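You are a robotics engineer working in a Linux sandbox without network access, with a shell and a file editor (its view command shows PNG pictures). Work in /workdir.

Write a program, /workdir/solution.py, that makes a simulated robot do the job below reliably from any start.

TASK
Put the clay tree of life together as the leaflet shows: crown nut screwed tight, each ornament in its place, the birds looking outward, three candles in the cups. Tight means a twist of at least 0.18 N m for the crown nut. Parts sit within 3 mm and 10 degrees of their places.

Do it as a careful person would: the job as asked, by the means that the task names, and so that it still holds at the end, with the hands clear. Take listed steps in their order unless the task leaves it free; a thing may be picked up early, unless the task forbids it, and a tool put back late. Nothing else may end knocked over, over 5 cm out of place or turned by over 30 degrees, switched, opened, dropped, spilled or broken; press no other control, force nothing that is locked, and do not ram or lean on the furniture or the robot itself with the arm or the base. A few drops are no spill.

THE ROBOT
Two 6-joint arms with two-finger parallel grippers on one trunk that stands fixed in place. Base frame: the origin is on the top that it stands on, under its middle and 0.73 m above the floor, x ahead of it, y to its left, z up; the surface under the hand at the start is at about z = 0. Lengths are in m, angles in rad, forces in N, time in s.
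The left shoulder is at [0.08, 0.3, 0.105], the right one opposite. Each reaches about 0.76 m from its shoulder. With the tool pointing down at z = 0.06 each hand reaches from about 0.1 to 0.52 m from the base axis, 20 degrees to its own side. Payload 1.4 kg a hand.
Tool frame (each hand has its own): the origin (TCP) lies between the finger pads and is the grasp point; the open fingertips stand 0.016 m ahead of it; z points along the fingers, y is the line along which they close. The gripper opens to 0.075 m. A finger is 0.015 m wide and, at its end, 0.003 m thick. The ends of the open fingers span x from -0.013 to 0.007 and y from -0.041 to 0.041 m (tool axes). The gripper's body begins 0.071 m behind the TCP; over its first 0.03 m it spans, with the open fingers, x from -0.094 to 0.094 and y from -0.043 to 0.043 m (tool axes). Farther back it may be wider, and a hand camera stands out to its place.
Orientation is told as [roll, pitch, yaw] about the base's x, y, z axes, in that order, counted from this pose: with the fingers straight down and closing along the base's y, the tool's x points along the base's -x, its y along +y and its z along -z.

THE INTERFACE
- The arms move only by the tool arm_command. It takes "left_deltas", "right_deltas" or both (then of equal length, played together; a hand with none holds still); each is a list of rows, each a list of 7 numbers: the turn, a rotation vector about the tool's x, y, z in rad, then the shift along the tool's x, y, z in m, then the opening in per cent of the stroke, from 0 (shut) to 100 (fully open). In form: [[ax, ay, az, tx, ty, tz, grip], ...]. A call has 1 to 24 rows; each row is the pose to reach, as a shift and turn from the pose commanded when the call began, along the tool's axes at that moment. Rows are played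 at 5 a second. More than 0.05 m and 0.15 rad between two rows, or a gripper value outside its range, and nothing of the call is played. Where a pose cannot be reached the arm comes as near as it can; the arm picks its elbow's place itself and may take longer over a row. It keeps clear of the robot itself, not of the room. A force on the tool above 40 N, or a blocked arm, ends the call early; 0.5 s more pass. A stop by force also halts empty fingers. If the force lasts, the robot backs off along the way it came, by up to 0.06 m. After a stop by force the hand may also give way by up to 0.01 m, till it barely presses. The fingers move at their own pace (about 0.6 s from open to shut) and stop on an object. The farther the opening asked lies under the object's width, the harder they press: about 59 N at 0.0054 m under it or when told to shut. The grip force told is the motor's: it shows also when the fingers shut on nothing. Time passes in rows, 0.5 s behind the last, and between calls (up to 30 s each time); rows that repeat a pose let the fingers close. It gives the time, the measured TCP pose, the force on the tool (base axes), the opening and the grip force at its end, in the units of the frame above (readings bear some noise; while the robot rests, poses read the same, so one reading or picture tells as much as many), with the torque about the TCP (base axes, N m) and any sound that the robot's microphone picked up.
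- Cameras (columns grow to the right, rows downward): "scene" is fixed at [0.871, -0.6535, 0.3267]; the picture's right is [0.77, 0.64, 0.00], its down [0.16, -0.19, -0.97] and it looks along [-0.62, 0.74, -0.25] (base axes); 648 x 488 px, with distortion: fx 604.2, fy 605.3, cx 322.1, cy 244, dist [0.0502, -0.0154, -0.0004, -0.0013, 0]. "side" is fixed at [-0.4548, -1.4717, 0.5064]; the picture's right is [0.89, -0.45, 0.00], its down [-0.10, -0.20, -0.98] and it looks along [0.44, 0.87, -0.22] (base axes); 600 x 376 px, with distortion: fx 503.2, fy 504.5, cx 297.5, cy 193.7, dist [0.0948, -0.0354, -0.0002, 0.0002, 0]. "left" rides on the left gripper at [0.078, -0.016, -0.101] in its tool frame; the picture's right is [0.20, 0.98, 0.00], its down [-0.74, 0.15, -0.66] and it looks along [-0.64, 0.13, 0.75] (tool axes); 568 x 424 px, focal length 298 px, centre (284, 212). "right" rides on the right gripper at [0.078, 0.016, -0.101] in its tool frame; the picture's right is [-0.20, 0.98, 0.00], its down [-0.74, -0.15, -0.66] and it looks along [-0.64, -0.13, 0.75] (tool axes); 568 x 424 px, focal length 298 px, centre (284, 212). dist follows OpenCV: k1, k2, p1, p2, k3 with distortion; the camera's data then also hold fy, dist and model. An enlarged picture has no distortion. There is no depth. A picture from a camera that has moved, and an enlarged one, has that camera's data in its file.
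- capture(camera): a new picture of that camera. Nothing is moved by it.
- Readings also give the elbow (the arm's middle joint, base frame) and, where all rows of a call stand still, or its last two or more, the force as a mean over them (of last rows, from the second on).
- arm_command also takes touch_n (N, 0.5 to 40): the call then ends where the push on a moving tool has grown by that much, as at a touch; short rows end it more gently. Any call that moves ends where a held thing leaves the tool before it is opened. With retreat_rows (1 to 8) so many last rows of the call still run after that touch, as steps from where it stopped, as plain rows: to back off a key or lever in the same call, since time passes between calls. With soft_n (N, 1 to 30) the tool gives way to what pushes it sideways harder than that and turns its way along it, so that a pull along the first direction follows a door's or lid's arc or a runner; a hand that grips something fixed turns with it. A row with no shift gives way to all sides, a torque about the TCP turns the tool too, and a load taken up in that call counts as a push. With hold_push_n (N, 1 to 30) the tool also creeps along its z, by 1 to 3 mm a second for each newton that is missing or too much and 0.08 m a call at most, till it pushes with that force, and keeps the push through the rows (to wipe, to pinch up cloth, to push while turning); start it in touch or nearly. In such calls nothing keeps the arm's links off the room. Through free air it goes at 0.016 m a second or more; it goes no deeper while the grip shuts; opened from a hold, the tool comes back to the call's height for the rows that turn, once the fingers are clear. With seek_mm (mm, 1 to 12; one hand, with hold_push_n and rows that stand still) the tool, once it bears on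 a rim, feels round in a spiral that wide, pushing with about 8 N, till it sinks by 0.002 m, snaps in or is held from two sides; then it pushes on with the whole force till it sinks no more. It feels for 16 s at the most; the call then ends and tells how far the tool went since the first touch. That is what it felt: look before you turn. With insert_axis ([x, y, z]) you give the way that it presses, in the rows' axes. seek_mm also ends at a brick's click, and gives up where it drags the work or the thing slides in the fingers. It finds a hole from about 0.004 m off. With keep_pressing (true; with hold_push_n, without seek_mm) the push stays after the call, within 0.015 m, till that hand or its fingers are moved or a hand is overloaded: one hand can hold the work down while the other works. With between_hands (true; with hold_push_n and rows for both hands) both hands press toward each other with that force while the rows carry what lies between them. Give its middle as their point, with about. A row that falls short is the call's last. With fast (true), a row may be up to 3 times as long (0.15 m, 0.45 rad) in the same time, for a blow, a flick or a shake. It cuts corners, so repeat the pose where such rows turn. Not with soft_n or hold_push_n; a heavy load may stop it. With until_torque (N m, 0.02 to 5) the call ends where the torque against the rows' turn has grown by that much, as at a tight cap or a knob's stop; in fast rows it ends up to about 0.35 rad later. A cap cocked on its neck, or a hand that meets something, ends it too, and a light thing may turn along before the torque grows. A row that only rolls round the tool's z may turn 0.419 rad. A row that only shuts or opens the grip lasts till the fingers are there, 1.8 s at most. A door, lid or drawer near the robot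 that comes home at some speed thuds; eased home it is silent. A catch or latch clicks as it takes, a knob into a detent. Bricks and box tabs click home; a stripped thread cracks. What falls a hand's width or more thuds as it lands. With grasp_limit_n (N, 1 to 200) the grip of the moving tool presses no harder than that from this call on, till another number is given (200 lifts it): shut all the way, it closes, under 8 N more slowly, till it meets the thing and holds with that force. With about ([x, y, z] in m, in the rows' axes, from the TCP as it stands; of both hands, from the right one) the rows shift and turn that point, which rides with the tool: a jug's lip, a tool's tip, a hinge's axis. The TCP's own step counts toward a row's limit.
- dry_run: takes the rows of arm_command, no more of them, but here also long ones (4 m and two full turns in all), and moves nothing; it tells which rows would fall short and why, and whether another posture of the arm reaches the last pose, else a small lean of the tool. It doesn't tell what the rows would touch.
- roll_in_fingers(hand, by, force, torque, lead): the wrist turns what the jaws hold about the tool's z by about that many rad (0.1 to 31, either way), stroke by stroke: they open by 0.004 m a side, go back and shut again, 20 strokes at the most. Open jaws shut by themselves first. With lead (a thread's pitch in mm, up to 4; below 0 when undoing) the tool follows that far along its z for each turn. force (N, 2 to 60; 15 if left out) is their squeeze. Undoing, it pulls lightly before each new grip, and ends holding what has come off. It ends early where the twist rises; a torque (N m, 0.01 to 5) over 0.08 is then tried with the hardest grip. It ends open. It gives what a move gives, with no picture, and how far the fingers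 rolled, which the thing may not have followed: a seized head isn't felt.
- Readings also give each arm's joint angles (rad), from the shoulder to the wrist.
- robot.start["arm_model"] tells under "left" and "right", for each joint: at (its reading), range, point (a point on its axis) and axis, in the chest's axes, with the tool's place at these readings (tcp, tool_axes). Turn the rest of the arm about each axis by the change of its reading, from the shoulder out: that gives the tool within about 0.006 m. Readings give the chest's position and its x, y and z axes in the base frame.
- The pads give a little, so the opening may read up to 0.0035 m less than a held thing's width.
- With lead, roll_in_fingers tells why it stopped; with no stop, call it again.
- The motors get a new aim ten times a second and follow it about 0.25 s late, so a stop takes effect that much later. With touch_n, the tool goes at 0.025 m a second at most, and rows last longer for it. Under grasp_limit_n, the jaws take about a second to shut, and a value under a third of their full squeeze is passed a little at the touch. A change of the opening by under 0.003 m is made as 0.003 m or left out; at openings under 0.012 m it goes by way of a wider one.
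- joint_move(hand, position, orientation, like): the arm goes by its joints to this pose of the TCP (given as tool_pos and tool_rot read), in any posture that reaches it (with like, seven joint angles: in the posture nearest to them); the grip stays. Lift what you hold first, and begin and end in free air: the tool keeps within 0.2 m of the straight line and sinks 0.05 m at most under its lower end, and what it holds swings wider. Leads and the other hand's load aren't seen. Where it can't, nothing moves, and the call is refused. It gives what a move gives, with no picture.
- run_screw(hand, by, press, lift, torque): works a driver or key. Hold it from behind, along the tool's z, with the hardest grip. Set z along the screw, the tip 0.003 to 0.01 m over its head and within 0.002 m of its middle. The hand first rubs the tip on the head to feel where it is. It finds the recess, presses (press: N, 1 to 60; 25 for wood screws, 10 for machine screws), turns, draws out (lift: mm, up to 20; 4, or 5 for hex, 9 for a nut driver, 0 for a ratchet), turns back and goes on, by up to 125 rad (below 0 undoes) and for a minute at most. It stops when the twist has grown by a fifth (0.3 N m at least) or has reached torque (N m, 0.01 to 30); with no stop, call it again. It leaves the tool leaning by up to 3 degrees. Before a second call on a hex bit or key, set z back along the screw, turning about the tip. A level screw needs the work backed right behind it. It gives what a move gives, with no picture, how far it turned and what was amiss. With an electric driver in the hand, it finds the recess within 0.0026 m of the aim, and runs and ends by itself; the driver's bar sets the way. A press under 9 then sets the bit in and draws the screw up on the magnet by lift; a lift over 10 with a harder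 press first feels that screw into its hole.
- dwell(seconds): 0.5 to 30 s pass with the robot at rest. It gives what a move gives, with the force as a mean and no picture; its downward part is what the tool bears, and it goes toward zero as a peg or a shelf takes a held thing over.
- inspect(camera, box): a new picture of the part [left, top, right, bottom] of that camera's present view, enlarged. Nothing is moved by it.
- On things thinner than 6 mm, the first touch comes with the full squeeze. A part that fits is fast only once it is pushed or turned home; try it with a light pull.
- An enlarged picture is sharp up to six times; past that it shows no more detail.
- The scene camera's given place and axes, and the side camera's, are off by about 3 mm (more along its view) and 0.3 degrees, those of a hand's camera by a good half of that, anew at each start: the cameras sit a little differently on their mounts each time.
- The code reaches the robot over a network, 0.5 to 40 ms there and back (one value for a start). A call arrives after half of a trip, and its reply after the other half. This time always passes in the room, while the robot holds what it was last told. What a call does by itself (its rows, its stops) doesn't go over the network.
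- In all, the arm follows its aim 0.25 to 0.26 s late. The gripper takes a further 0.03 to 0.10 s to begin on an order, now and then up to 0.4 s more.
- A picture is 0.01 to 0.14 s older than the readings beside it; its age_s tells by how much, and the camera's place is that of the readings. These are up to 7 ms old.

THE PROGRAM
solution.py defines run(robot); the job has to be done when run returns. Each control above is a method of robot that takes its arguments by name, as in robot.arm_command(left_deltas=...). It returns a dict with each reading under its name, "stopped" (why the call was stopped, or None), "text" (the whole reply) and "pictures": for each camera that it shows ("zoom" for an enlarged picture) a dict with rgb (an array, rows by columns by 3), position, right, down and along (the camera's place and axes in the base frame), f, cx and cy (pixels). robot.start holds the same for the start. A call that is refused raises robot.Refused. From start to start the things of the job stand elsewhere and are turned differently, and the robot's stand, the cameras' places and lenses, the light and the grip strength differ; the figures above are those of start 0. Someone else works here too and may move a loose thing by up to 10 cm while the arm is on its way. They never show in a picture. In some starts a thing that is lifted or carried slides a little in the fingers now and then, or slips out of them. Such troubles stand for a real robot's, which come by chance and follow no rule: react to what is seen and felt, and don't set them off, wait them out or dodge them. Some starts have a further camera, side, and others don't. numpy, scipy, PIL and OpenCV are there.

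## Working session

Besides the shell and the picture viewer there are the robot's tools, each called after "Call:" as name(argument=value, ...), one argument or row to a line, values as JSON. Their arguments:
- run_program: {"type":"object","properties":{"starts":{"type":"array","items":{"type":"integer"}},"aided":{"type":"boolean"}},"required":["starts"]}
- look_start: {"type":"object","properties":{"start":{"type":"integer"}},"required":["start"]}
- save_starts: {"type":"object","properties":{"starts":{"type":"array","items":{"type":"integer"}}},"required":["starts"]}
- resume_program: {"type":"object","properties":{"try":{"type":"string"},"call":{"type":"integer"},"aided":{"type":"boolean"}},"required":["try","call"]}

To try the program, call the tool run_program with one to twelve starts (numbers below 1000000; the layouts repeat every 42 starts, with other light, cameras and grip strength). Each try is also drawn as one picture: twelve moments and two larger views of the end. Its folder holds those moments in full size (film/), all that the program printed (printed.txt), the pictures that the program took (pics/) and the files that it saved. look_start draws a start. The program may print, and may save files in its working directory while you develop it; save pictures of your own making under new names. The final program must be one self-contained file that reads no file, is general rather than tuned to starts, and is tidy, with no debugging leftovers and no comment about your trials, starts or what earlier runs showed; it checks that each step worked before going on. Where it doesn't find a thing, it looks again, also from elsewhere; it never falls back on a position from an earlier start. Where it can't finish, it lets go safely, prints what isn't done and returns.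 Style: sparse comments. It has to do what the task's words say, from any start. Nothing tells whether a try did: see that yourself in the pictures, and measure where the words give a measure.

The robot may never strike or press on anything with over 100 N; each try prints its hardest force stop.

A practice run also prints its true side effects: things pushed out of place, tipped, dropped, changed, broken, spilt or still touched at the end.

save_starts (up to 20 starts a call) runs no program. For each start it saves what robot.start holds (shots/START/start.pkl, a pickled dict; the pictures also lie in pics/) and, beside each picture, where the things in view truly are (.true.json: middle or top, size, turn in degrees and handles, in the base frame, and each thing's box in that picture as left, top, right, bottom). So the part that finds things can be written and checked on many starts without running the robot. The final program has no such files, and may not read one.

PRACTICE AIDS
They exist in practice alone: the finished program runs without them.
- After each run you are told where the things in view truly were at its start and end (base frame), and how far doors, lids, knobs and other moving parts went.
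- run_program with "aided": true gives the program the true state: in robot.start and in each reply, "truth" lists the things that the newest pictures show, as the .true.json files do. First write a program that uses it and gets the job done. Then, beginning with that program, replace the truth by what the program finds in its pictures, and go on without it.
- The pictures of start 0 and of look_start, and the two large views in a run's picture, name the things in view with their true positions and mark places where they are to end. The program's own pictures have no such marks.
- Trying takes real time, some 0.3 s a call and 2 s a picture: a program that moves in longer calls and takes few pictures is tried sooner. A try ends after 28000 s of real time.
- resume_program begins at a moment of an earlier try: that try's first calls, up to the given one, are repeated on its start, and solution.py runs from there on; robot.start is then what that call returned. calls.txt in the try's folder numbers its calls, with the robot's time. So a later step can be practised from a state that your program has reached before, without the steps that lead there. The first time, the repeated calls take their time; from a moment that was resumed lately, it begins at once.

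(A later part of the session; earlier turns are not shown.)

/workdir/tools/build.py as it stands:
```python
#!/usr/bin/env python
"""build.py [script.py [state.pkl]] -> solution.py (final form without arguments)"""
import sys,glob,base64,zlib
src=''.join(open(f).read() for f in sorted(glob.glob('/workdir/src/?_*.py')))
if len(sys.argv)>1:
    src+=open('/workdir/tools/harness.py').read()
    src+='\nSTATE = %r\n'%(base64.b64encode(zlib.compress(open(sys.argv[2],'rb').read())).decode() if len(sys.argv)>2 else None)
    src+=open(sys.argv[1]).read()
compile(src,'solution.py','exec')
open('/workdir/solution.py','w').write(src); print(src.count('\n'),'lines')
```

```bash
cd /workdir && cat src/h_hands.py
```

```text
# ---------------------------------------------------------------- taking, placing and turning

PITCH = 0.001
STEP = 5 * DEG


class Place:
    """Where a part is to sit, on the table or in its host's frame, and how deep it goes in or on.
    Above and below are its neighbours on the trunk; way is how a part was last brought to it."""

    def __init__(self, name, kind, seat, on=None, depth=0.0):
        self.name, self.kind, self.seat, self.on, self.depth = name, kind, seat, on, depth
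        self.rise = max(depth + 0.02, 0.025)
        self.part = self.above = self.below = self.way = None

    @property
    def marks(self):
        """The parts by which it is found in a picture, the best first."""
        return [p.part for p in (self.on, self.below) if p and p.part]

    @property
    def pose(self):
        return self.seat if self.on is None else (self.on.part or self.on).pose @ self.seat

    @property
    def askew(self):
        return 0.0 if self.kind.round else wrap(heading(self.part.pose) - heading(self.pose))

    def ways(self):
        """The poses in which the part may be brought, and what each costs. A bird can be turned once it sits."""
        if self.on is None or len(self.kind.copies) > 1:
            return self.pose @ self.kind.copies, 0.0
        yaws = np.radians(np.arange(-180, 180, 15))
        return self.pose @ pose(spin(2, yaws)), 0.6 * (yaws != 0) + 0.1 * np.abs(yaws)


class Hands(Table):
    """The single acts of the job. Each checks its outcome and raises Trouble if that is amiss."""

    def __init__(self, robot):
        super().__init__(robot)
        self.failures, self.missed = 0, Counter()

    def costs(self, arm, holds, poses, away, things):
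        things = things + self.neighbour(arm, [self.other(arm).home])
        batch = 6000 // max(len(poses), 1) + 1
        return np.vstack([stations(arm, holds[k:k + batch], poses, away, things) for k in range(0, len(holds), batch)])

    def rise_for(self, thing):
        """How far a thing has to be lifted to come free."""
        rises = np.array([0.025, 0.04, 0.06, 0.085, 0.115])
        return rises[np.argmax(distances(self.standing(thing), thing.balls + rises[:, None, None] * EZ, 0.0) > 0.006)]

    def exits(self, thing):
        """Shifts that set a thing free: straight up, or sideways where the tree hangs over it."""
        up, tree = self.rise_for(thing) * EZ, [t for t in self.standing(thing) if t.host]
        if passes(thing.balls, up, tree):
            return [up]
        sideways = np.c_[disc(0, 0, 0.055), np.full(12, 0.006)]
        return [d for d in sideways if passes(thing.balls, d, self.standing(thing)) and passes(thing.balls + d, up, tree)] or [up]

    def access(self, thing, holds, things):
        """The least cost of taking a thing where it lies."""
        return min(self.costs(arm, holds, thing.pose @ thing.kind.copies, 0.025 * EZ, things).min() for arm in self.arms)

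    def bear(self, arm, goal, height, pace=0.3, tolerance=None, **options):
        """Moves the load straight to this height over a pose."""
        T = shifted(arm.load.kind.like(goal, arm.load.pose), height * EZ) @ inv(arm.held)
        self.follow_up(arm, arm.line(T, pace, arm.held[:3, 3], **options))
        if tolerance:
            self.follow_up(arm, arm.settle(T, tolerance, arm.held[:3, 3]))

    def locate(self, views, thing, reaches):
        """Corrects the pose of a thing that is at rest; returns how far it was off."""
        belief, before = information([0.03, 0.03, 0.1], [0.008, 0.008, 0.0025]), thing.centre
        fit = self.fit(views, thing, belief, reaches)
        if fit.score < 0.45:
            starts = [shifted(thing.pose, d) for d in 0.002 * np.vstack([0 * EZ, np.eye(3), -np.eye(3)])]
            fit = max([fit] + [self.fit(views, thing, belief, NARROW[1:], start) for start in starts], key=lambda f: f.score)
        if fit.score < 0.3:
            if thing.host is None:
                self.forget(thing)
            raise Trouble(f"the {thing.kind.name} is not where it was")
        self.move(thing, fit.pose)
        return norm(thing.centre - before)

    def let_go(self, arm, opening):
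        arm.load = None
        arm.jaws(opening)
        arm.line(arm.tool @ pose(None, -BACK * EZ))

    @contextmanager
    def hand_at(self, arm, thing, grasp, width):
        """Brings the open fingers round a thing and yields the tool's pose; unless they take it, they then back off.
        The posture counts as a mishap till all has gone well."""
        planned, fingers = thing.pose, hand_balls(arm.hand, width + SLACK)

        def goal(back=0.0):
            x = gap(planned @ grasp, thing.kind.like(thing.pose, planned) @ grasp)
            T = nudged(planned @ grasp, np.r_[x[:2].clip(-0.04, 0.04), x[2:]])
            low = (apply(T, fingers[:, :3])[:, 2] - fingers[:, 3]).min()
            return shifted(T, max(0.002 - low, 0) * EZ) @ pose(None, -back * EZ)

        self.park(self.other(arm))
        arm.mishaps.append(arm.solve(goal())[0])
        if not self.visit(arm, arm.solve(goal(BACK))[0], width + SLACK):
            raise NoWay(f"no free way to the {thing.kind.name}")
        views = [self.look(arm, thing.points, 0.015)]
        off = self.locate(views, thing, WIDE)
        Q, room = arm.solve(np.array([goal(), goal(0.02), goal(BACK)]))
        if off > 0.012 or room.min() < -0.03 or distances(self.standing(thing), *arm.balls(Q, width + SLACK)).min() < -0.003:
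            raise Trouble(f"the {thing.kind.name} has moved")
        self.follow_up(arm, arm.settle(goal(BACK), 0.003))
        try:
            for back, guard in ((0.02, {}), (0.0, {"touch_n": 20})):
                whole, views[-1].slack = arm.line(goal(back), **guard), 0.0015
                views = [views[-1], self.look(arm, thing.points, 0.008)]
                self.locate(views, thing, NARROW)
                whole = whole and arm.settle(goal(back), 0.0015, tries=2, **guard)
                self.follow_up(arm, whole or back == 0 and norm(gap(arm.tool, goal())[3:]) < 0.004)
            yield goal()
            arm.mishaps.pop()
        finally:
            if not arm.load:
                self.let_go(arm, width + SLACK)
                if thing.host is None:
                    self.move(thing, thing.kind.settled(thing.pose))

    def pinch(self, arm, width, squeeze):
        arm.jaws(0, squeeze)
        if not np.clip(width - 0.006, 0.001, 0.72 * width) < arm.opening < width + 0.006:
            self.missed[width] += 1
            raise Trouble("the fingers did not close as they should")

    def take(self, arm, thing, grasp, width):
        hold, things = [Hold(grasp, width, 0)], self.obstacles(thing)
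        away = min(self.exits(thing), key=lambda d: self.costs(arm, hold, thing.pose[None], d, things).min())
        with self.hand_at(arm, thing, grasp, width) as goal:
            self.pinch(arm, width, thing.kind.squeeze)
            arm.load, arm.held = thing, inv(goal) @ thing.pose
            arm.held[[0, 2], 3] = (inv(arm.tool) @ thing.pose)[[0, 2], 3]
        self.follow_up(arm, True)
        self.bear(arm, thing.pose, away[2], 0.5)
        if away[:2].any():
            self.bear(arm, shifted(thing.pose, away), -away[2])
        self.look_at_load(arm)

    def fit_load(self, arm, views, reaches):
        """Finds how the load sits in the fingers, also if it has slid; returns how far its lower end was off."""
        thing, tool = arm.load, arm.tool
        belief = information([0.05, 0.12, 0.05], [0.003, 0.002, 0.003], tool[:3, :3], thing.centre - tool[:3, 3])
        fit, before = self.fit(views, thing, belief, reaches), thing.pose[:3, 3]
        if len(views) == 1:
            unmoved = self.fit(views, thing, 50 * belief, reaches)
            fit = unmoved if unmoved.score > fit.score - 0.08 else fit
        down = tool[:3, :3] @ unit(tool[2, :3] * [-1, 0, -1])
        for enough, tilts, slides in ((0.75, [0], (-7, 7, 14, 21)), (0.4, (-0.25, 0.25), (-7, 0, 7, 14, 21))):
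            if fit.score < enough:
                starts = [nudged(thing.pose, np.r_[a * tool[:3, 1], s * MM * down], tool[:3, 3]) for a in tilts for s in slides]
                slid = max((self.fit(views, thing, belief, WIDE[1:], start) for start in starts), key=lambda f: f.score)
                fit = slid if slid.score > fit.score + 0.12 else fit
        if fit.score < 0.25:
            raise Trouble(f"the {thing.kind.name} does not show in the fingers")
        self.move(thing, fit.pose)
        arm.held = inv(tool) @ thing.pose
        return norm(thing.pose[:3, 3] - before)

    def look_at_load(self, arm):
        self.fit_load(arm, [self.look(arm, arm.load.points, 0.01)], WIDE[1:])

    def holding_costs(self, arm, poses, rise):
        return self.costs(arm, [Hold(inv(arm.held), arm.opening, 0)], poses, rise * EZ, self.obstacles(arm.load))[0]

    def bring(self, arm, place):
        """Carries the load to over a place; returns its pose there in the place's frame."""
        ways, extra = place.ways()
        cost = self.holding_costs(arm, ways, place.rise) + extra
        if np.isinf(cost.min()):
            raise NoWay(f"the {place.kind.name} is not held so that it can be put down there")
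        way = ways[np.argmin(cost)]
        over = shifted(way, place.rise * EZ) @ inv(arm.held)
        self.travel(arm, arm.solve(over)[0])
        self.follow_up(arm, arm.settle(over, 0.004))
        return inv(place.pose) @ way

    def set_down(self, arm, place):
        """Puts the load on the table. One that may topple or roll has to be found anew."""
        thing = arm.load
        goal = place.pose @ self.bring(arm, place)
        try:
            self.look_at_load(arm)
        except Trouble:
            print(f"the {thing.kind.name} is set down by feel")
        else:
            self.bear(arm, goal, 0.007, tolerance=0.002)
        goal = thing.kind.like(goal, thing.pose)
        arm.line(shifted(goal, -0.003 * EZ) @ inv(arm.held), 0.2, free=False, rest=2, touch_n=15)
        self.move(thing, goal)
        self.let_go(arm, arm.opening + SLACK)
        if thing.kind.pinned or goal[2, 2] < 0.99:
            return self.forget(thing)
        self.locate([self.look(arm, thing.points, 0.02)], thing, WIDE)
        self.move(thing, thing.kind.settled(thing.pose))

    # ------------------------------------------------------------ on the tree

    def unwatched(self, arm, point):
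        """The cost of working at a point too near to the other arm's base for that arm to watch."""
        return np.clip(50 * (0.33 - norm((point - BASE[self.other(arm).hand])[:2])), 0, 2.5)

    def post(self, arm, point, postures, without, square=0.9):
        """Sends the other arm to where it sees a point from the side; returns the arms that watch.
        Square is the sine of the angle wanted between the two cameras' views."""
        eye, own = self.other(arm), point - (arm.forward(postures[0]) @ arm.lens)[:3, 3]
        for far, steep in ((0.45, (8, 40)), (0.65, (5, 70))):
            Q, rays = self.viewpoints(eye, point, 0.17, far, [without], steep, postures, 6000)
            if len(Q):
                across = np.abs(np.cross(unit(rays * [1, 1, 0]), unit(own * [1, 1, 0]))[:, 2])
                sight = (eye.forward(Q) @ eye.lens)[:, :3, 3] - point
                clear = distances(self.loose(without), point + np.linspace(0.05, 0.8, 24)[:, None] * sight[:, None], 0.0)
                cost = 3 * np.linalg.norm(sight, axis=1) - 2 * rays[:, 2] + 60 * np.maximum(0.02 - clear, 0)
                cost += 0.3 * np.linalg.norm((Q - eye.q) * JOINT_EFFORT, axis=1) + 4 * np.abs(np.minimum(across, 0.9) - square)
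                if any(self.visit(eye, q, may_clear=False) for q in Q[np.argsort(cost)[:3]]):
                    return [arm, eye]
        self.park(eye, False)
        return [arm]

    def follow_host(self, views, host):
        """Takes note if the tree has shifted or the host has turned on the trunk."""
        fit = self.fit(views, host, information([0.002, 0.002, 0.06], [0.004, 0.004, 0.001]), WIDE)
        change = gap(host.pose, host.kind.like(fit.pose, host.pose))
        if fit.score > 0.4 and norm(change[3:5]) + host.kind.radius * abs(change[2]) > 0.0025:
            self.move(self.foot, shifted(self.foot.pose, change[3:] * [1, 1, 0]))
            self.move(host, swivelled(host.pose, change[2]))

    def anchored(self, views, marks):
        """Those views that show one of the marks, each with its camera shifted so that it shows where it is known."""
        found = []
        for view in map(copy.copy, views):
            view.slack = 5e-5
            for mark in marks:
                fit = self.fit([view], mark, information([0.005, 0.005, 0.01], 0.002), NARROW)
                if fit.score > 0.3:
                    view.pose = mark.pose @ inv(mark.kind.like(fit.pose, mark.pose)) @ view.pose
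                    found.append(view)
                    break
        return found

    def sight(self, arms, place, thing, whole):
        """Pictures of a part at its place: close up, or with all of its host, which is then followed."""
        host, mouth = place.on.part, apply(place.pose, place.depth * EZ)
        near = thing.points[np.linalg.norm((thing.points - mouth)[:, :2], axis=1) < 0.07]
        points = np.vstack([thing.points, host.points] if whole else [near, mouth + 0.02 * (CORNERS - EZ / 2)])
        views = [self.look(arm, points, 0.01) for arm in arms]
        if whole:
            for view in views:
                view.slack = 0.001
            self.follow_host(views, host)
        return views

    def watch(self, arms, place, whole=False):
        """Measures the first arm's load against its place's host; returns how far it was off."""
        arm = arms[0]
        views = self.anchored(self.sight(arms, place, arm.load, whole), place.marks)
        if len(views) < len(arms) and not whole:
            self.sight(arms, place, arm.load, True)
            views = self.anchored(self.sight(arms, place, arm.load, False), place.marks)
        if not views:
            arm.mishaps.append(arm.solve(place.pose @ place.way @ inv(arm.held))[0])
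            raise Trouble(f"the {place.on.name} is not seen where it was")
        off = self.fit_load(arm, views, WIDE[1:] if whole else NARROW)
        if off > 0.007 and np.isinf(self.holding_costs(arm, (place.pose @ place.way)[None], place.rise)[0]):
            raise Trouble(f"the {place.kind.name} has slid too far in the fingers")
        return off

    def insert(self, arm, place, retries):
        """Sets the load in or on its place under the eyes of both hands. If it meets the rim, it is tried farther on and
        farther back along its own camera's view, which tells least about that."""
        thing = arm.load
        way = place.way = self.bring(arm, place)
        seated, backed = arm.solve(place.pose @ way @ inv(arm.held) @ pose(np.array([np.eye(3)] * 2), [0 * EZ, -BACK * EZ]))[0]
        mouth = apply(place.pose, (place.depth + 0.002) * EZ)
        arms = self.post(arm, mouth, [arm.q, (arm.q + seated) / 2, seated, backed], thing, 0.65 if retries else 0.9)
        onward = unit((mouth - arm.camera(arm.reading)[:3, 3]) * [1, 1, 0]) @ place.pose[:3, :3]
        self.watch(arms, place, True)
        for step in (0, 0, 1, -1):
            aside = shifted(way, step * (0.002 + 0.0015 * retries) * onward)
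            for _ in range(4):
                self.bear(arm, place.pose @ aside, place.depth + 0.0035)
                if self.watch(arms, place) < 0.0015:
                    break
            self.bear(arm, place.pose @ aside, place.depth + 0.002, tolerance=0.0008)
            if self.descend(arms, place, aside):
                break
            self.bear(arm, thing.pose, place.pose[2, 3] + place.depth + 0.005 - thing.pose[2, 3])
        else:
            raise Trouble(f"the {place.name} does not go in")
        self.let_go(arm, self.release_opening(arm))
        thing.host, place.part = place.on.part, thing
        self.move(thing, place.pose if len(thing.kind.copies) > 1 else place.pose @ way)
        self.verify(arms, place)

    def release_opening(self, arm):
        """The opening at which the fingers, backing off, keep farthest both from the load and from the tree."""
        def room(slack):
            return min(distances(tree, *arm.balls(Q, arm.opening + slack)).min(), (slack - 0.002) / 2)

        tree = [t for t in self.standing(arm.load) if t.carried_by(self.foot)]
        Q = arm.solve(np.array([arm.tool @ pose(None, -back * EZ) for back in np.linspace(0, BACK, 7)]))[0]
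        return arm.opening + max((SLACK, 0.012, 0.009), key=room)

    def descend(self, arms, place, way):
        """Goes down by stages, so that a part that meets a rim presses but lightly; tells whether it got home."""
        def astray():
            off = arms[0].load.pose[:3, 3] - place.pose[:3, 3] - height * EZ
            return off[2] > (0.003 if height >= 0 else 0.006) or norm(off[:2]) > 0.0034 + norm(way[:2, 3]) / 2

        for sunk in (0.005, 0.017, 0.1):
            height = max(place.depth - sunk, -0.001)
            self.bear(arms[0], place.pose @ way, height, 0.25 if sunk < 0.1 else 0.4, free=False)
            if sunk == 0.005 or astray():
                self.watch(arms, place)
                if astray():
                    return False
            if height < 0:
                return True

    def sits(self, views, place):
        """Whether the pictures show the part on its seat; its turn is taken from them."""
        thing, kind = place.part, place.kind
        self.move(thing, pose(spin(2, heading(thing.pose)), place.pose[:3, 3]))
        views = self.anchored(views, place.marks) or views
        fit = self.fit(views, thing, information([0.06, 0.06, 0.15], [0.0015, 0.0015, 0.004]), NARROW)
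        good = fit.score > 0.4 and norm(apply(fit.pose, kind.centre) - thing.centre) < 0.003 and fit.pose[2, 2] > np.cos(8 * DEG)
        if good:
            self.move(thing, pose(spin(2, heading(fit.pose)), place.pose[:3, 3]))
        return good, fit

    def verify(self, arms, place):
        if not self.sits(self.sight(arms, place, place.part, True), place)[0]:
            raise Trouble(f"the {place.name} is not seen on its seat")

    def best_stroke(self, thing, starts, turns, sink=0.0):
        """The arm, grasp, width and turn by which a seated part can be turned farthest toward one of the turns.
        The hand may begin at any of the starts, which are counted in steps round the part."""
        kind, best = thing.kind, (-np.inf,)
        yaws, things = pose(spin(2, STEP * np.arange(72))), self.obstacles(thing) + [t for t in self.things if t.host is thing]
        for arm, wanted in itertools.product(self.arms, turns):
            cost = self.costs(arm, kind.holds, shifted(thing.pose, -sink * EZ) @ yaws, sink * EZ, things) + self.unease(kind.holds)[:, None]
            steps = int(np.sign(wanted)) * np.arange(min(np.ceil(abs(wanted) / STEP), 33) + 1, dtype=int)
            worst = np.maximum.accumulate(cost[:, (np.array(starts)[:, None] + steps) % 72], 2)
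            done = np.minimum(np.abs(steps) * STEP, abs(wanted))
            merit = np.where(steps != 0, 2 * (done - abs(wanted)) + (done == abs(wanted)) - worst, -np.inf)
            merit -= 0.5 * self.unwatched(arm, thing.centre)
            g, start, k = np.unravel_index(np.argmax(merit), merit.shape)
            grasp, width, _ = kind.holds[g]
            best = max(best, (merit.max(), arm, yaws[starts[start]] @ grasp, width, np.sign(wanted) * done[k]), key=lambda b: b[0])
        if len(best) == 1:
            raise NoWay(f"the {kind.name} cannot be turned")
        return best[1:]

    def whim(self, count):
        """Chance costs that lead to other choices after a failure."""
        return self.rng.uniform(0, 0.25 * min(self.failures, 6), count)

    def unease(self, holds):
        return [hold.awkward + self.missed[hold.width] for hold in holds] + self.whim(len(holds))

    def swivel(self, arm, start, axis, a, b, pace=1.0, **options):
        """Turns the hand from one angle off its start to another, about the upright axis through a point."""
        poses = np.array([swivelled(start, x, axis) for x in np.linspace(a, b, int(abs(b - a) / 0.05) + 2)])
        self.follow_up(arm, arm.follow(np.clip(arm.solve(poses)[0], JOINT_LOW, JOINT_HIGH), pace, **options))

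    def face(self, place):
        """Turns a seated part about its axis toward the heading that it should have."""
        thing, wanted = place.part, -place.askew
        other_way = [wanted - 2 * np.pi * np.sign(wanted)] * bool(abs(wanted) > 1)
        arm, grasp, width, by = self.best_stroke(thing, [0], [wanted] + other_way)
        with self.hand_at(arm, thing, grasp, width) as start:
            by -= wrap(wanted + place.askew)
            self.pinch(arm, width, 15)
            self.swivel(arm, start, thing.pose[:3, 3], 0, by, 0.7, free=False, rest=2)
            self.move(thing, swivelled(thing.pose, gap(start, arm.tool)[2]))
        self.verify([arm], place)

    def follow_crown(self, arms, place):
        """Pictures of the nut, anchored on the part under it. The tree creeps as the nut is turned, and is followed."""
        bough, views = place.below.part, self.sight(arms, place.below, place.part, False)
        for view in views[1:]:
            view.slack = 0.001
        belief = information([0.005, 0.005, 0.1], [0.003, 0.003, 0.001])
        fit = self.fit(views, bough, belief, WIDE)
        if fit.score < 0.5:
            turned = [self.fit(views, bough, belief, WIDE, swivelled(bough.pose, a * DEG)) for a in (-6, -12, -20, 8)]
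            fit = max([fit] + turned, key=lambda f: f.score)
        if fit.score < 0.3:
            raise Trouble(f"the {place.below.name} is not where it was")
        change = gap(bough.pose, fit.pose)
        self.move(self.foot, shifted(swivelled(self.foot.pose, change[2]), change[3:] * [1, 1, 0]))
        return self.anchored(views, [bough])

    def thread_left(self, arms, place):
        """Measures how far the nut stands above the part under it."""
        nut, home = place.part, place.below.pose[2, 3] + place.below.kind.shape[0].points[:, 2].max()
        fit = self.fit(self.follow_crown(arms, place), nut, information(0.03, [0.001, 0.001, 0.003]), NARROW)
        if fit.score < 0.3:
            raise Trouble("the nut is not seen on its thread")
        left = np.clip(fit.pose[2, 3] - home, 0, 0.007)
        place.seat = shifted(place.seat, (home + left - place.pose[2, 3]) * EZ)
        self.move(nut, shifted(nut.pose, (home + left - nut.pose[2, 3]) * EZ))
        return left

    def nut_dots(self, arm, place):
        """The ten red dots round the nut as a wave in the frame of the part under it: its phase is ten times their turn."""
        for view in self.follow_crown([arm], place):
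            frame = pose(place.below.part.pose[:3, :3], [*place.below.part.pose[:2, 3], place.pose[2, 3]])
            eye = apply(inv(frame), view.pose[:3, 3])
            a, z = np.meshgrid(np.arctan2(eye[1], eye[0]) + np.arange(-36, 36) * DEG, [0.025, 0.026, 0.027])
            rgb = view.sample(view.project(apply(frame, np.stack([0.015 * np.cos(a), 0.015 * np.sin(a), z], -1))))
            return np.mean((1 - rgb[..., 1] / (rgb[..., 0] + 1)) * np.exp(10j * a))
        return 0j

    def tighten(self, place):
        """Runs the nut down in long strokes with a light grip, and the last of the way in short steps."""
        nut, left = place.part, 0.007
        arm, grasp, width, by = self.best_stroke(nut, range(72), [-33 * STEP], 0.008)
        with self.hand_at(arm, nut, grasp, width) as start:
            drop, axis = -by / (2 * np.pi) * PITCH, nut.pose[:3, 3]
            sweep = arm.solve(np.array([swivelled(start, a, axis) for a in np.linspace(0, by, 9)]))[0]
            arms = self.post(arm, nut.centre - 0.012 * EZ, sweep, nut)
            for count in range(int(9 * PITCH / drop)):
                seen = self.thread_left(arms, place)
                if count * drop > 2.5 * PITCH and seen > 5.3 * PITCH:
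                    nut.host = place.part = None
                    break
                left = min(seen, left - drop / 2)
                start, axis = shifted(start, nut.pose[:3, 3] - axis), nut.pose[:3, 3]
                self.follow_up(arm, arm.settle(start, 0.0012, tries=1))
                if left > drop + 0.65 * PITCH:
                    self.pinch(arm, width, 8)
                    self.swivel(arm, shifted(start, -0.003 * EZ), axis, 0, by, free=False)
                elif self.firm_up(arm, place, start, width, by):
                    return
                arm.jaws(width + SLACK)
                self.swivel(arm, shifted(start, nut.pose[:3, 3] - axis), nut.pose[:3, 3], by, 0)
        raise Trouble("the nut does not get tight")

    def firm_up(self, arm, place, start, width, by):
        """One stroke in short steps. Once the nut lags behind a light grip, the hardest one takes over and bears down, so
        that the foot holds on the table. Tells whether the nut then stands, so that the fingers slip or the tree turns along."""
        axis, angles = place.part.pose[:3, 3], np.linspace(0, by, int(-by / (12 * DEG)) + 2)
        self.pinch(arm, width, 10)
        dots, twist, stands, hard = self.nut_dots(arm, place), 0.0, 0, False
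        try:
            for a, b in zip(angles, angles[1:]):
                self.swivel(arm, shifted(start, -(0.006 if hard else 0.003) * EZ), axis, a, b, 0.6, free=False)
                torque = arm.reply[arm.hand + "_wrist_torque"][2]
                before, dots, twist = dots, self.nut_dots(arm, place), max(twist, torque)
                clear = min(abs(before), abs(dots)) > 0.03
                share = abs(np.angle(dots / before)) / 10 / (a - b) if clear else 0.5 * (torque < 0.3)
                stands += hard and share < 0.4
                if stands >= (2 if twist > 0.28 else 4):
                    return True
                if share < 0.6 and not hard:
                    hard = True
                    self.pinch(arm, width, 200)
            return False
        finally:
            arm.line(arm.tool, free=False)
```

```bash
cd /workdir && ls runs/054_start2530 | head -20; ls runs/054_start2530/state_09* ; python tools/build.py tmp/empty.py runs/054_start2530/state_0948.pkl && wc solution.py && grep -n "carry\|!!" runs/054_start2530/log.txt | cut -c1-200 | tail -30
```

```text
calls.txt
d0001_spot_foot_foot_0.76.jpg
d0002_learn_foot_0.78.jpg
d0003_learn_foot_0.74.jpg
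d0004_learn_foot_0.79.jpg
d0005_learn_foot_0.82.jpg
d0006_learn_foot_0.79.jpg
d0007_learn_foot_0.74.jpg
d0008_learn_foot_0.74.jpg
d0009_learn_foot_0.76.jpg
d0010_learn_foot_0.81.jpg
d0011_learn_foot_0.80.jpg
d0012_learn_foot_0.80.jpg
d0013_learn_foot_0.75.jpg
d0014_learn_foot_0.84.jpg
d0015_rec1_bead_0.92.jpg
d0016_rec1_pomegranate_0.96.jpg
d0017_rec1_candle_0.81.jpg
d0018_rec1_orange_flower_0.74.jpg
d0019_rec1_orange_flower_0.80.jpg
runs/054_start2530/state_0905_straighten_teal_bird.pkl
runs/054_start2530/state_0918_straighten_teal_bird.pkl
runs/054_start2530/state_0935_fill_yellow_bird.pkl
runs/054_start2530/state_0935_recover_yellow_bird.pkl
runs/054_start2530/state_0948_fill_yellow_bird.pkl
runs/054_start2530/state_0948_recover_yellow_bird.pkl
runs/054_start2530/state_0964_fill_yellow_bird.pkl
runs/054_start2530/state_0979_recover_yellow_bird.pkl
runs/054_start2530/state_0992_fill_yellow_bird.pklTraceback (most recent call last):
  File "/workdir/tools/build.py", line 7, in <module>
    src+='\nSTATE = %r\n'%(base64.b64encode(zlib.compress(open(sys.argv[2],'rb').read())).decode() if len(sys.argv)>2 else None)
                                                          ~~~~^^^^^^^^^^^^^^^^^^
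FileNotFoundError: [Errno 2] No such file or directory: 'runs/054_start2530/state_0948.pkl'
```

```bash
cd /workdir && cat tools/build.py; cat tmp/empty.py; python tools/build.py tmp/empty.py runs/054_start2530/state_0948_fill_yellow_bird.pkl && wc solution.py && grep -n "carry\|!!" runs/054_start2530/log.txt | cut -c1-200 | tail -30
```

```text
#!/usr/bin/env python
"""build.py [script.py [state.pkl]] -> solution.py (final form without arguments)"""
import sys,glob,base64,zlib
src=''.join(open(f).read() for f in sorted(glob.glob('/workdir/src/?_*.py')))
if len(sys.argv)>1:
    src+=open('/workdir/tools/harness.py').read()
    src+='\nSTATE = %r\n'%(base64.b64encode(zlib.compress(open(sys.argv[2],'rb').read())).decode() if len(sys.argv)>2 else None)
    src+=open(sys.argv[1]).read()
compile(src,'solution.py','exec')
open('/workdir/solution.py','w').write(src); print(src.count('\n'),'lines')
2737 lines
  2737  18161 273175 solution.py
100:  carry foot [396.8  -8.9  74.5] tilt 0 left cost 0.84 w 9.000000000000002 in part 30 on table 30 -> foot [348.   0.  -0.] [call 146 t 223 real 324]
131:  carry pomegranate [453.8 204.8  22.1] tilt 0 left cost 1.45 w 28.0 in part 30 on table 30 -> front left pomegranate [295.4  25.   21.6] [call 187 t 308 real 402]
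161:  carry pomegranate [247.1  41.1  22.1] tilt 0 left cost 1.82 w 28.0 in part 10 on table 10 -> front right pomegranate [313.9 -44.5  21.6] [call 215 t 340 real 444]
199:  carry cactus [211.7  89.7  27.1] tilt 0 left cost 1.23 w 24.5 in part 0 on table 0 -> back left cactus [374.6  46.1  21.6] [call 250 t 378 real 497]
233:  carry cactus [550.6 348.2  27.1] tilt 0 left cost 1.91 w 24.5 in part 10 on table 10 -> back right cactus [393.1 -23.5  21.6] [call 285 t 421 real 552]
267:  carry long bough [568.9 285.7  31.4] tilt 0 left cost 1.82 w 7.0 in part 30 on table 30 -> long bough [344.3   0.8  50.5] [call 320 t 463 real 612]
314:  carry pink flower [480.2 353.3  17.7] tilt 0 left cost 1.22 w 29.500000000000004 in part 20 on table 20 -> pink flower [321.3  87.8  69. ] [call 366 t 507 real 679]
344:  carry orange flower [255.1  93.9  17.7] tilt 0 left cost 1.45 w 29.500000000000004 in part 40 on table 40 -> orange flower [367.2 -86.3  69. ] [call 394 t 540 real 726]
346:  !! TROUBLE Trouble the orange flower is not where it was ['carry', 'take', '__enter__', 'hand_at', 'locate'] [call 397 t 549 real 733]
356:  carry orange flower [176.1 123.6  17.7] tilt 180 right cost 15.02 w 30.0 in part 135 on table 45 -> free spot [ 222.8 -147.9   28.3] [call 410 t 569 real 944]
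375:  carry orange flower [ 220.6 -151.6   10.8] tilt 59 right cost 2.5 w 29.500000000000004 in part 20 on table 39 -> orange flower [367.2 -86.3  69. ] [call 437 t 640 real 1000]
405:  carry bead [183.4 -47.3  18. ] tilt 0 left cost 1.16 w 34.0 in part 20 on table 20 -> bead [343.9   1.4  76.3] [call 469 t 685 real 1062]
440:  carry short bough [ 509.6 -309.3   20.8] tilt 0 right cost 2.99 w 33.2 in part 30 on table 30 -> short bough [343.9   1.4 112.2] [call 505 t 726 real 1117]
473:  carry crown nut [ 125.2 -154.9   17. ] tilt 0 right cost 1.06 w 30.0 in part 30 on table 30 -> crown nut [343.9   1.4 144. ] [call 537 t 763 real 1168]
800:  carry teal bird [499.  193.    7.2] tilt 90 left cost 7.84 w 6.0 in part 105 on table 15 -> free spot [132.8  -1.4   7.2] [call 791 t 1147 real 2125]
817:  carry teal bird [141.9 -23.6   7.2] tilt 90 right cost 3.43 w 8.6 in part 90 on table 0 -> teal bird [372.1  36.6 138.7] [call 814 t 1186 real 2164]
887:  !! TROUBLE Trouble the teal bird does not go in ['fill', 'carry', 'insert'] [call 878 t 1250 real 2268]
936:  !! TROUBLE NoWay the yellow bird cannot be reached ['_run_code', '<module>', 'run', 'work', 'fill'] [call 935 t 1342 real 2429]
946:  !! TROUBLE NoWay the yellow bird cannot be reached ['_run_code', '<module>', 'run', 'work', 'fill'] [call 948 t 1369 real 2462]
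957:  carry yellow bird [235.6 251.3  14.9] tilt 118 left cost 13.5 w 40.0 in part 93 on table 30 -> free spot [210.1 105.3  21.1] [call 964 t 1401 real 2505]
965:    !! SLID 9.0
967:   !! STOP 978 stopped in row 13 (left hand): the held thing left the tool; the commanded pose is now the measured one
968:  !! TROUBLE Trouble the yellow bird left the fingers ['carry', 'set_down', 'bring', 'travel', 'follow_up'] [call 979 t 1431 real 2535]
978:  carry yellow bird [199.  121.9   7.2] tilt 90 left cost 4.08 w 8.6 in part 83 on table 10 -> yellow bird [335.2 -60.3 138.7] [call 992 t 1453 real 2561]
1018:  carry candle [231.7  -4.1  34. ] tilt 0 right cost 0.9 w 18.000000000000004 in part 40 on table 40 -> top candle [352.7 -15.2 156.4] [call 1040 t 1524 real 2660]
1048:  carry candle [ 229. -398.   34.] tilt 0 right cost 1.82 w 18.000000000000004 in part 50 on table 50 -> left candle [398.7 112.2  88.5] [call 1069 t 1553 real 2702]
1082:  carry candle [ 488.  -212.4   34. ] tilt 0 right cost 1.09 w 18.000000000000004 in part 20 on table 20 -> right candle [ 309.2 -140.3   88.5] [call 1103 t 1593 real 2761]
```

Call:
resume_program(
  try="054_start2530",
  call=948,
)

```text
start 2530: the program ran to its end; ended at 1598 s after 178 calls; force stops 0; side effects: none; picture: runs/055_start2530/film.png
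truly, at the start (base frame, m): tree foot middle [0.384, -0.007, 0.075], turned 17.0 degrees; long bough middle [0.554, 0.286, 0.031], turned 179.0 degrees; trunk bead middle [0.171, -0.046, 0.018], turned -5.0 degrees; short bough middle [0.498, -0.307, 0.021], turned -98.0 degrees; clay cactus middle [0.534, 0.351, 0.026], turned -120.0 degrees; clay pomegranate middle [0.234, 0.043, 0.02], turned -26.0 degrees; clay flower middle [0.243, 0.095, 0.016], turned 178.0 degrees; clay bird middle [0.485, 0.198, 0.007], turned -90.0 degrees; clay bird middle [0.226, 0.251, 0.014], turned 144.0 degrees; clay flower middle [0.465, 0.356, 0.016], turned 162.0 degrees; clay cactus middle [0.198, 0.091, 0.026], turned 95.0 degrees; clay pomegranate middle [0.436, 0.208, 0.02], turned -94.0 degrees; purple candle middle [0.218, -0.395, 0.034], turned 52.0 degrees; purple candle middle [0.219, -0.002, 0.034], turned -73.0 degrees; purple candle middle [0.477, -0.21, 0.034], turned -69.0 degrees; crown nut middle [0.112, -0.153, 0.017], turned 69.0 degrees
truly, at the end (base frame, m): tree foot middle [0.341, -0.011, 0.075], turned 69.0 degrees; long bough middle [0.342, -0.011, 0.081], turned 71.0 degrees; trunk bead middle [0.342, -0.011, 0.094], turned 18.0 degrees; short bough middle [0.342, -0.011, 0.133], turned -111.0 degrees; clay cactus middle [0.367, -0.059, 0.047], turned -170.0 degrees; clay pomegranate middle [0.291, -0.031, 0.041], turned -60.0 degrees; clay flower middle [0.313, -0.096, 0.085], turned -172.0 degrees; clay bird middle [0.359, 0.034, 0.163], turned 69.0 degrees; clay bird middle [0.325, -0.057, 0.163], turned -110.0 degrees; clay flower middle [0.372, 0.073, 0.085], turned 55.0 degrees; clay cactus middle [0.392, 0.009, 0.047], turned 69.0 degrees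; clay pomegranate middle [0.315, 0.037, 0.041], turned -147.0 degrees; purple candle middle [0.386, 0.116, 0.122], turned 137.0 degrees; purple candle middle [0.341, -0.011, 0.19], turned -94.0 degrees; purple candle middle [0.298, -0.138, 0.122], turned -54.0 degrees; crown nut middle [0.341, -0.011, 0.155], turned 57.0 degrees
The tree of life is put together.
[call 1126 t 1598 real 1979] pics 69
```

```bash
cd /workdir; grep -n "carry\|!!\|rake" runs/055_start2530/log.txt | cut -c1-200 | tail -30; head -30 runs/055_start2530/log.txt | cut -c1-200; ls runs/055_start2530 | head -30
```

```text
10:  carry yellow bird [229.4 215.2   7.2] tilt 90 left cost 3.32 w 8.6 in part 69 on table 30 -> yellow bird [335.2 -60.3 138.7] [call 969 t 1401 real 1718]
50:  carry candle [231.7  -4.1  34. ] tilt 0 right cost 0.9 w 18.000000000000004 in part 40 on table 40 -> top candle [354.4 -12.8 156.4] [call 1015 t 1464 real 1802]
91:  carry candle [ 229. -398.   34.] tilt 0 right cost 1.82 w 18.000000000000004 in part 50 on table 50 -> left candle [400.4 114.5  88.5] [call 1054 t 1500 real 1858]
125:  carry candle [ 488.  -212.4   34. ] tilt 0 right cost 1.1 w 18.000000000000004 in part 30 on table 30 -> right candle [ 309.2 -139.6   88.5] [call 1088 t 1542 real 1921]
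FILL yellow bird [call 950 t 0 real 1683]
       locate yellow bird 1 0.85 deg [0.1 0.6 0. ] mm [0.9 0.5 1.8] d1 c953
       locate yellow bird 2 0.81 deg [0.  0.1 0.2] mm [-0.2  0.5 -0.4] d2 c956
       locate yellow bird 2 0.84 deg [ 0.1 -0.3  0.1] mm [ 0.1  0.2 -0.4] d3 c959
    search [call 963 t 1395 real 1709]
      4 rec1 yellow bird 0.89 [229.  215.3   7.5] tilt 90 low 0.2
      5 rec2 yellow bird 0.89 [229.4 215.2   9.3] tilt 91 low 1.9
   searched: missing [] unsure [] [call 969 t 1401 real 1717]
FILL yellow bird [call 969 t 1401 real 1717]
  carry yellow bird [229.4 215.2   7.2] tilt 90 left cost 3.32 w 8.6 in part 69 on table 30 -> yellow bird [335.2 -60.3 138.7] [call 969 t 1401 real 1718]
       locate yellow bird 1 0.8 deg [-0.2 -0.4 -0.1] mm [-0.4  2.1  2.2] d6 c972
       locate yellow bird 2 0.75 deg [ 0.  -0.7  0.1] mm [0.2 0.2 0.5] d7 c975
       locate yellow bird 2 0.77 deg [-0.1 -1.2  0.2] mm [-0.   0.5  0.7] d8 c977
    pinch 8.6 -> 8.6 33.1
    bear 25.0 off [ 1.2  0.8 -1. ] tilt 0.5 F [0.1, -0.2, -0.7] w 8.6
       fit_load yellow bird 1 0.86 deg [-0.4  0.7  0.8] mm [-0.5 -0.7 -0.2] d9 c981
       fit_load yellow bird 1 0.85 deg [-0.5  0.3  0.7] mm [-0.5 -0.7 -0.2] d10 c981
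    insert [call 981 t 1418 real 1733]
    post 2 [ -68.5 -209.    31.7] own [-135.5  -22.6   60. ] [call 984 t 1430 real 1746]
       follow_host short bough 2 0.71 deg [-0.1 -0.  -1.3] mm [ 1.  -0.   0.6]  c986
       anchored short bough 1 0.74 deg [-0.1 -0.1 -1.3] mm [ 1.6 -0.4  0.2]  c986
       anchored short bough 1 0.65 deg [-0.2 -0.2 -1.1] mm [ 0.3 -0.3  0.8]  c986
       fit_load yellow bird 2 0.72 deg [0.8 0.7 0.5] mm [-1.1  0.5 -1.2] d11 c986
    bear 18.5 off [-0.3  0.5 -0.8] tilt 0.6 F [0.5, -0.1, 1.5] w 8.6
       anchored short bough 1 0.65 deg [-0.  -0.1 -1.4] mm [ 1.5 -0.1  0. ]  c989
       anchored short bough 1 0.63 deg [-0.2 -0.2 -1.1] mm [0.7 0.7 0.4]  c989
       fit_load yellow bird 2 0.67 deg [ 0.  -0.5 -0.2] mm [0.1 0.4 0.1] d13 c989
    bear 17.0 off [-0.9 -1.   0. ] tilt 0.0 F [0.7, 0.6, 0.0] w 8.6
    descend [call 993 t 1437 real 1759]
    bear 10.0 off [1.2 0.5 0.8] tilt 0.1 F [0.5, -0.6, 0.8] w 8.6
calls.txt
d0001_locate_yellow_bird_0.85.jpg
d0002_locate_yellow_bird_0.81.jpg
d0003_locate_yellow_bird_0.84.jpg
d0004_rec1_yellow_bird_0.89.jpg
d0005_rec2_yellow_bird_0.89.jpg
d0006_locate_yellow_bird_0.80.jpg
d0007_locate_yellow_bird_0.75.jpg
d0008_locate_yellow_bird_0.77.jpg
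d0009_fit_load_yellow_bird_0.86.jpg
d0010_fit_load_yellow_bird_0.85.jpg
d0011_fit_load_yellow_bird_0.72.jpg
d0012_fit_load_yellow_bird_0.72.jpg
d0013_fit_load_yellow_bird_0.67.jpg
d0014_fit_load_yellow_bird_0.67.jpg
d0015_fit_load_yellow_bird_0.65.jpg
d0016_fit_load_yellow_bird_0.65.jpg
d0017_sits_yellow_bird_0.69.jpg
d0018_sits_yellow_bird_0.69.jpg
d0019_locate_yellow_bird_0.55.jpg
d0020_locate_yellow_bird_0.32.jpg
d0021_locate_yellow_bird_0.38.jpg
d0022_sits_yellow_bird_0.63.jpg
d0023_locate_candle_0.88.jpg
d0024_locate_candle_0.81.jpg
d0025_locate_candle_0.72.jpg
d0026_fit_load_candle_0.85.jpg
d0027_fit_load_candle_0.74.jpg
d0028_fit_load_candle_0.89.jpg
d0029_fit_load_candle_0.89.jpg
```

View /workdir/runs/055_start2530/film.png

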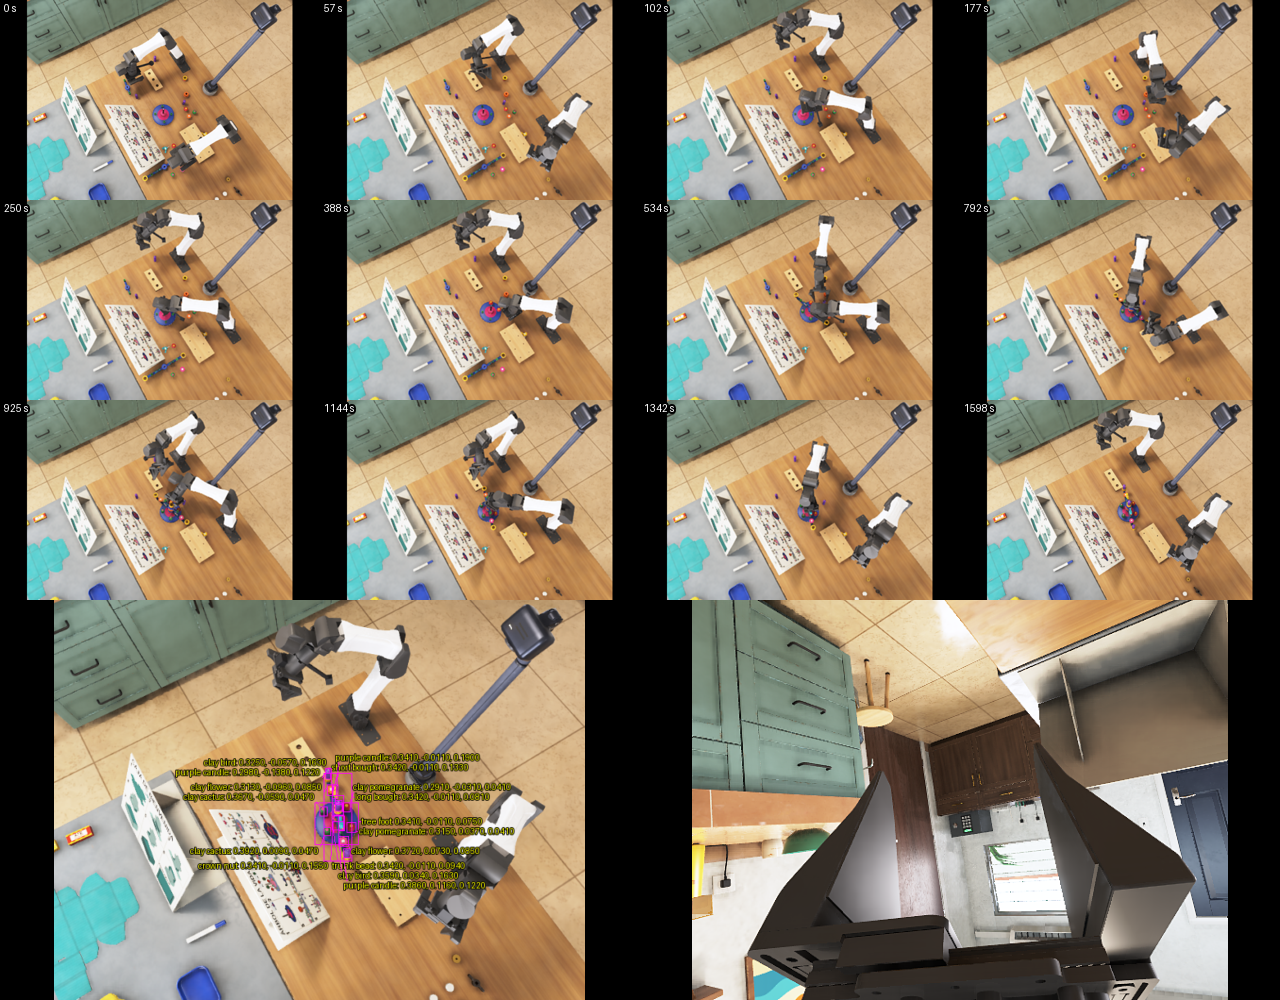

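```bash
cd /workdir && rm -rf tmp/src_backup_055 && cp -r src tmp/src_backup_055 && python tools/build.py && cp solution.py tmp/final_056.py && awk 'length>140' solution.py | wc -l; grep -n "open(\|pickle\|truth\|imwrite\|\.save\|print(" solution.py | cut -c1-170; python -m pyflakes solution.py 2>&1 | head; grep -n "#" solution.py | grep -v "^[0-9]*:# ---" | cut -c1-190; wc solution.py; head -40 solution.py | cut -c1-200
```

```text
2615 lines
0
1933:            print(f"the {thing.kind.name} is set down by feel")
2593:                print(f"{place.name}: {trouble}")
2607:        print("Not done: " + ", ".join(left) if left else "The tree of life is put together.")
python3.13: No module named pyflakes
119:# Joints are counted alike for both arms: yaw, shoulder, elbow, wrist pitch, wrist side tilt, roll.
178:# A shape is a list of convex pieces of one colour each. Sizes are in mm; z runs up from a part's lowest point.
342:# Typical (red - green, green - blue) of each colour, as shares of the brightest channel.
786:# A way to hold a part: the tool's pose in the part's frame, the width there, and how awkward it is.
1004:# What the readings hide: joint offsets, sag per N m, turn and shift of the camera, turn and shift of the base.
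1510:    # ------------------------------------------------------------ the foot, and the arms' flaws
1593:    # ------------------------------------------------------------ searching
1945:    # ------------------------------------------------------------ on the tree
2384:                self.rng = np.random.default_rng(seed)  # the same spots each time, so that the costs compare
2504:    # ------------------------------------------------------------ after a trouble
2557:    # ------------------------------------------------------------ the course of the work
  2615  17038 135390 solution.py
import copy
import itertools
from collections import Counter, namedtuple
from contextlib import contextmanager, suppress

import cv2
import numpy as np
from numpy.linalg import inv
from scipy.linalg import block_diag
from scipy.ndimage import distance_transform_edt
from scipy.optimize import least_squares
from scipy.sparse.csgraph import dijkstra
from scipy.spatial import ConvexHull
from scipy.spatial.distance import cdist
from scipy.spatial.transform import Rotation

MM = 1e-3
DEG = np.pi / 180
EX, EY, EZ = np.eye(3)
CORNERS = np.array(list(itertools.product((-1, 1), repeat=3)))
DOWN = np.diag([-1.0, 1.0, -1.0])
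HANDS = ("left", "right")


# ---------------------------------------------------------------- geometry

def unit(v):
    v = np.asarray(v, float)
    return v / np.maximum(np.linalg.norm(v, axis=-1, keepdims=True), 1e-12)


def norm(v):
    return float(np.linalg.norm(v))


def wrap(a):
    return (a + np.pi) % (2 * np.pi) - np.pi


def turn(v):
```

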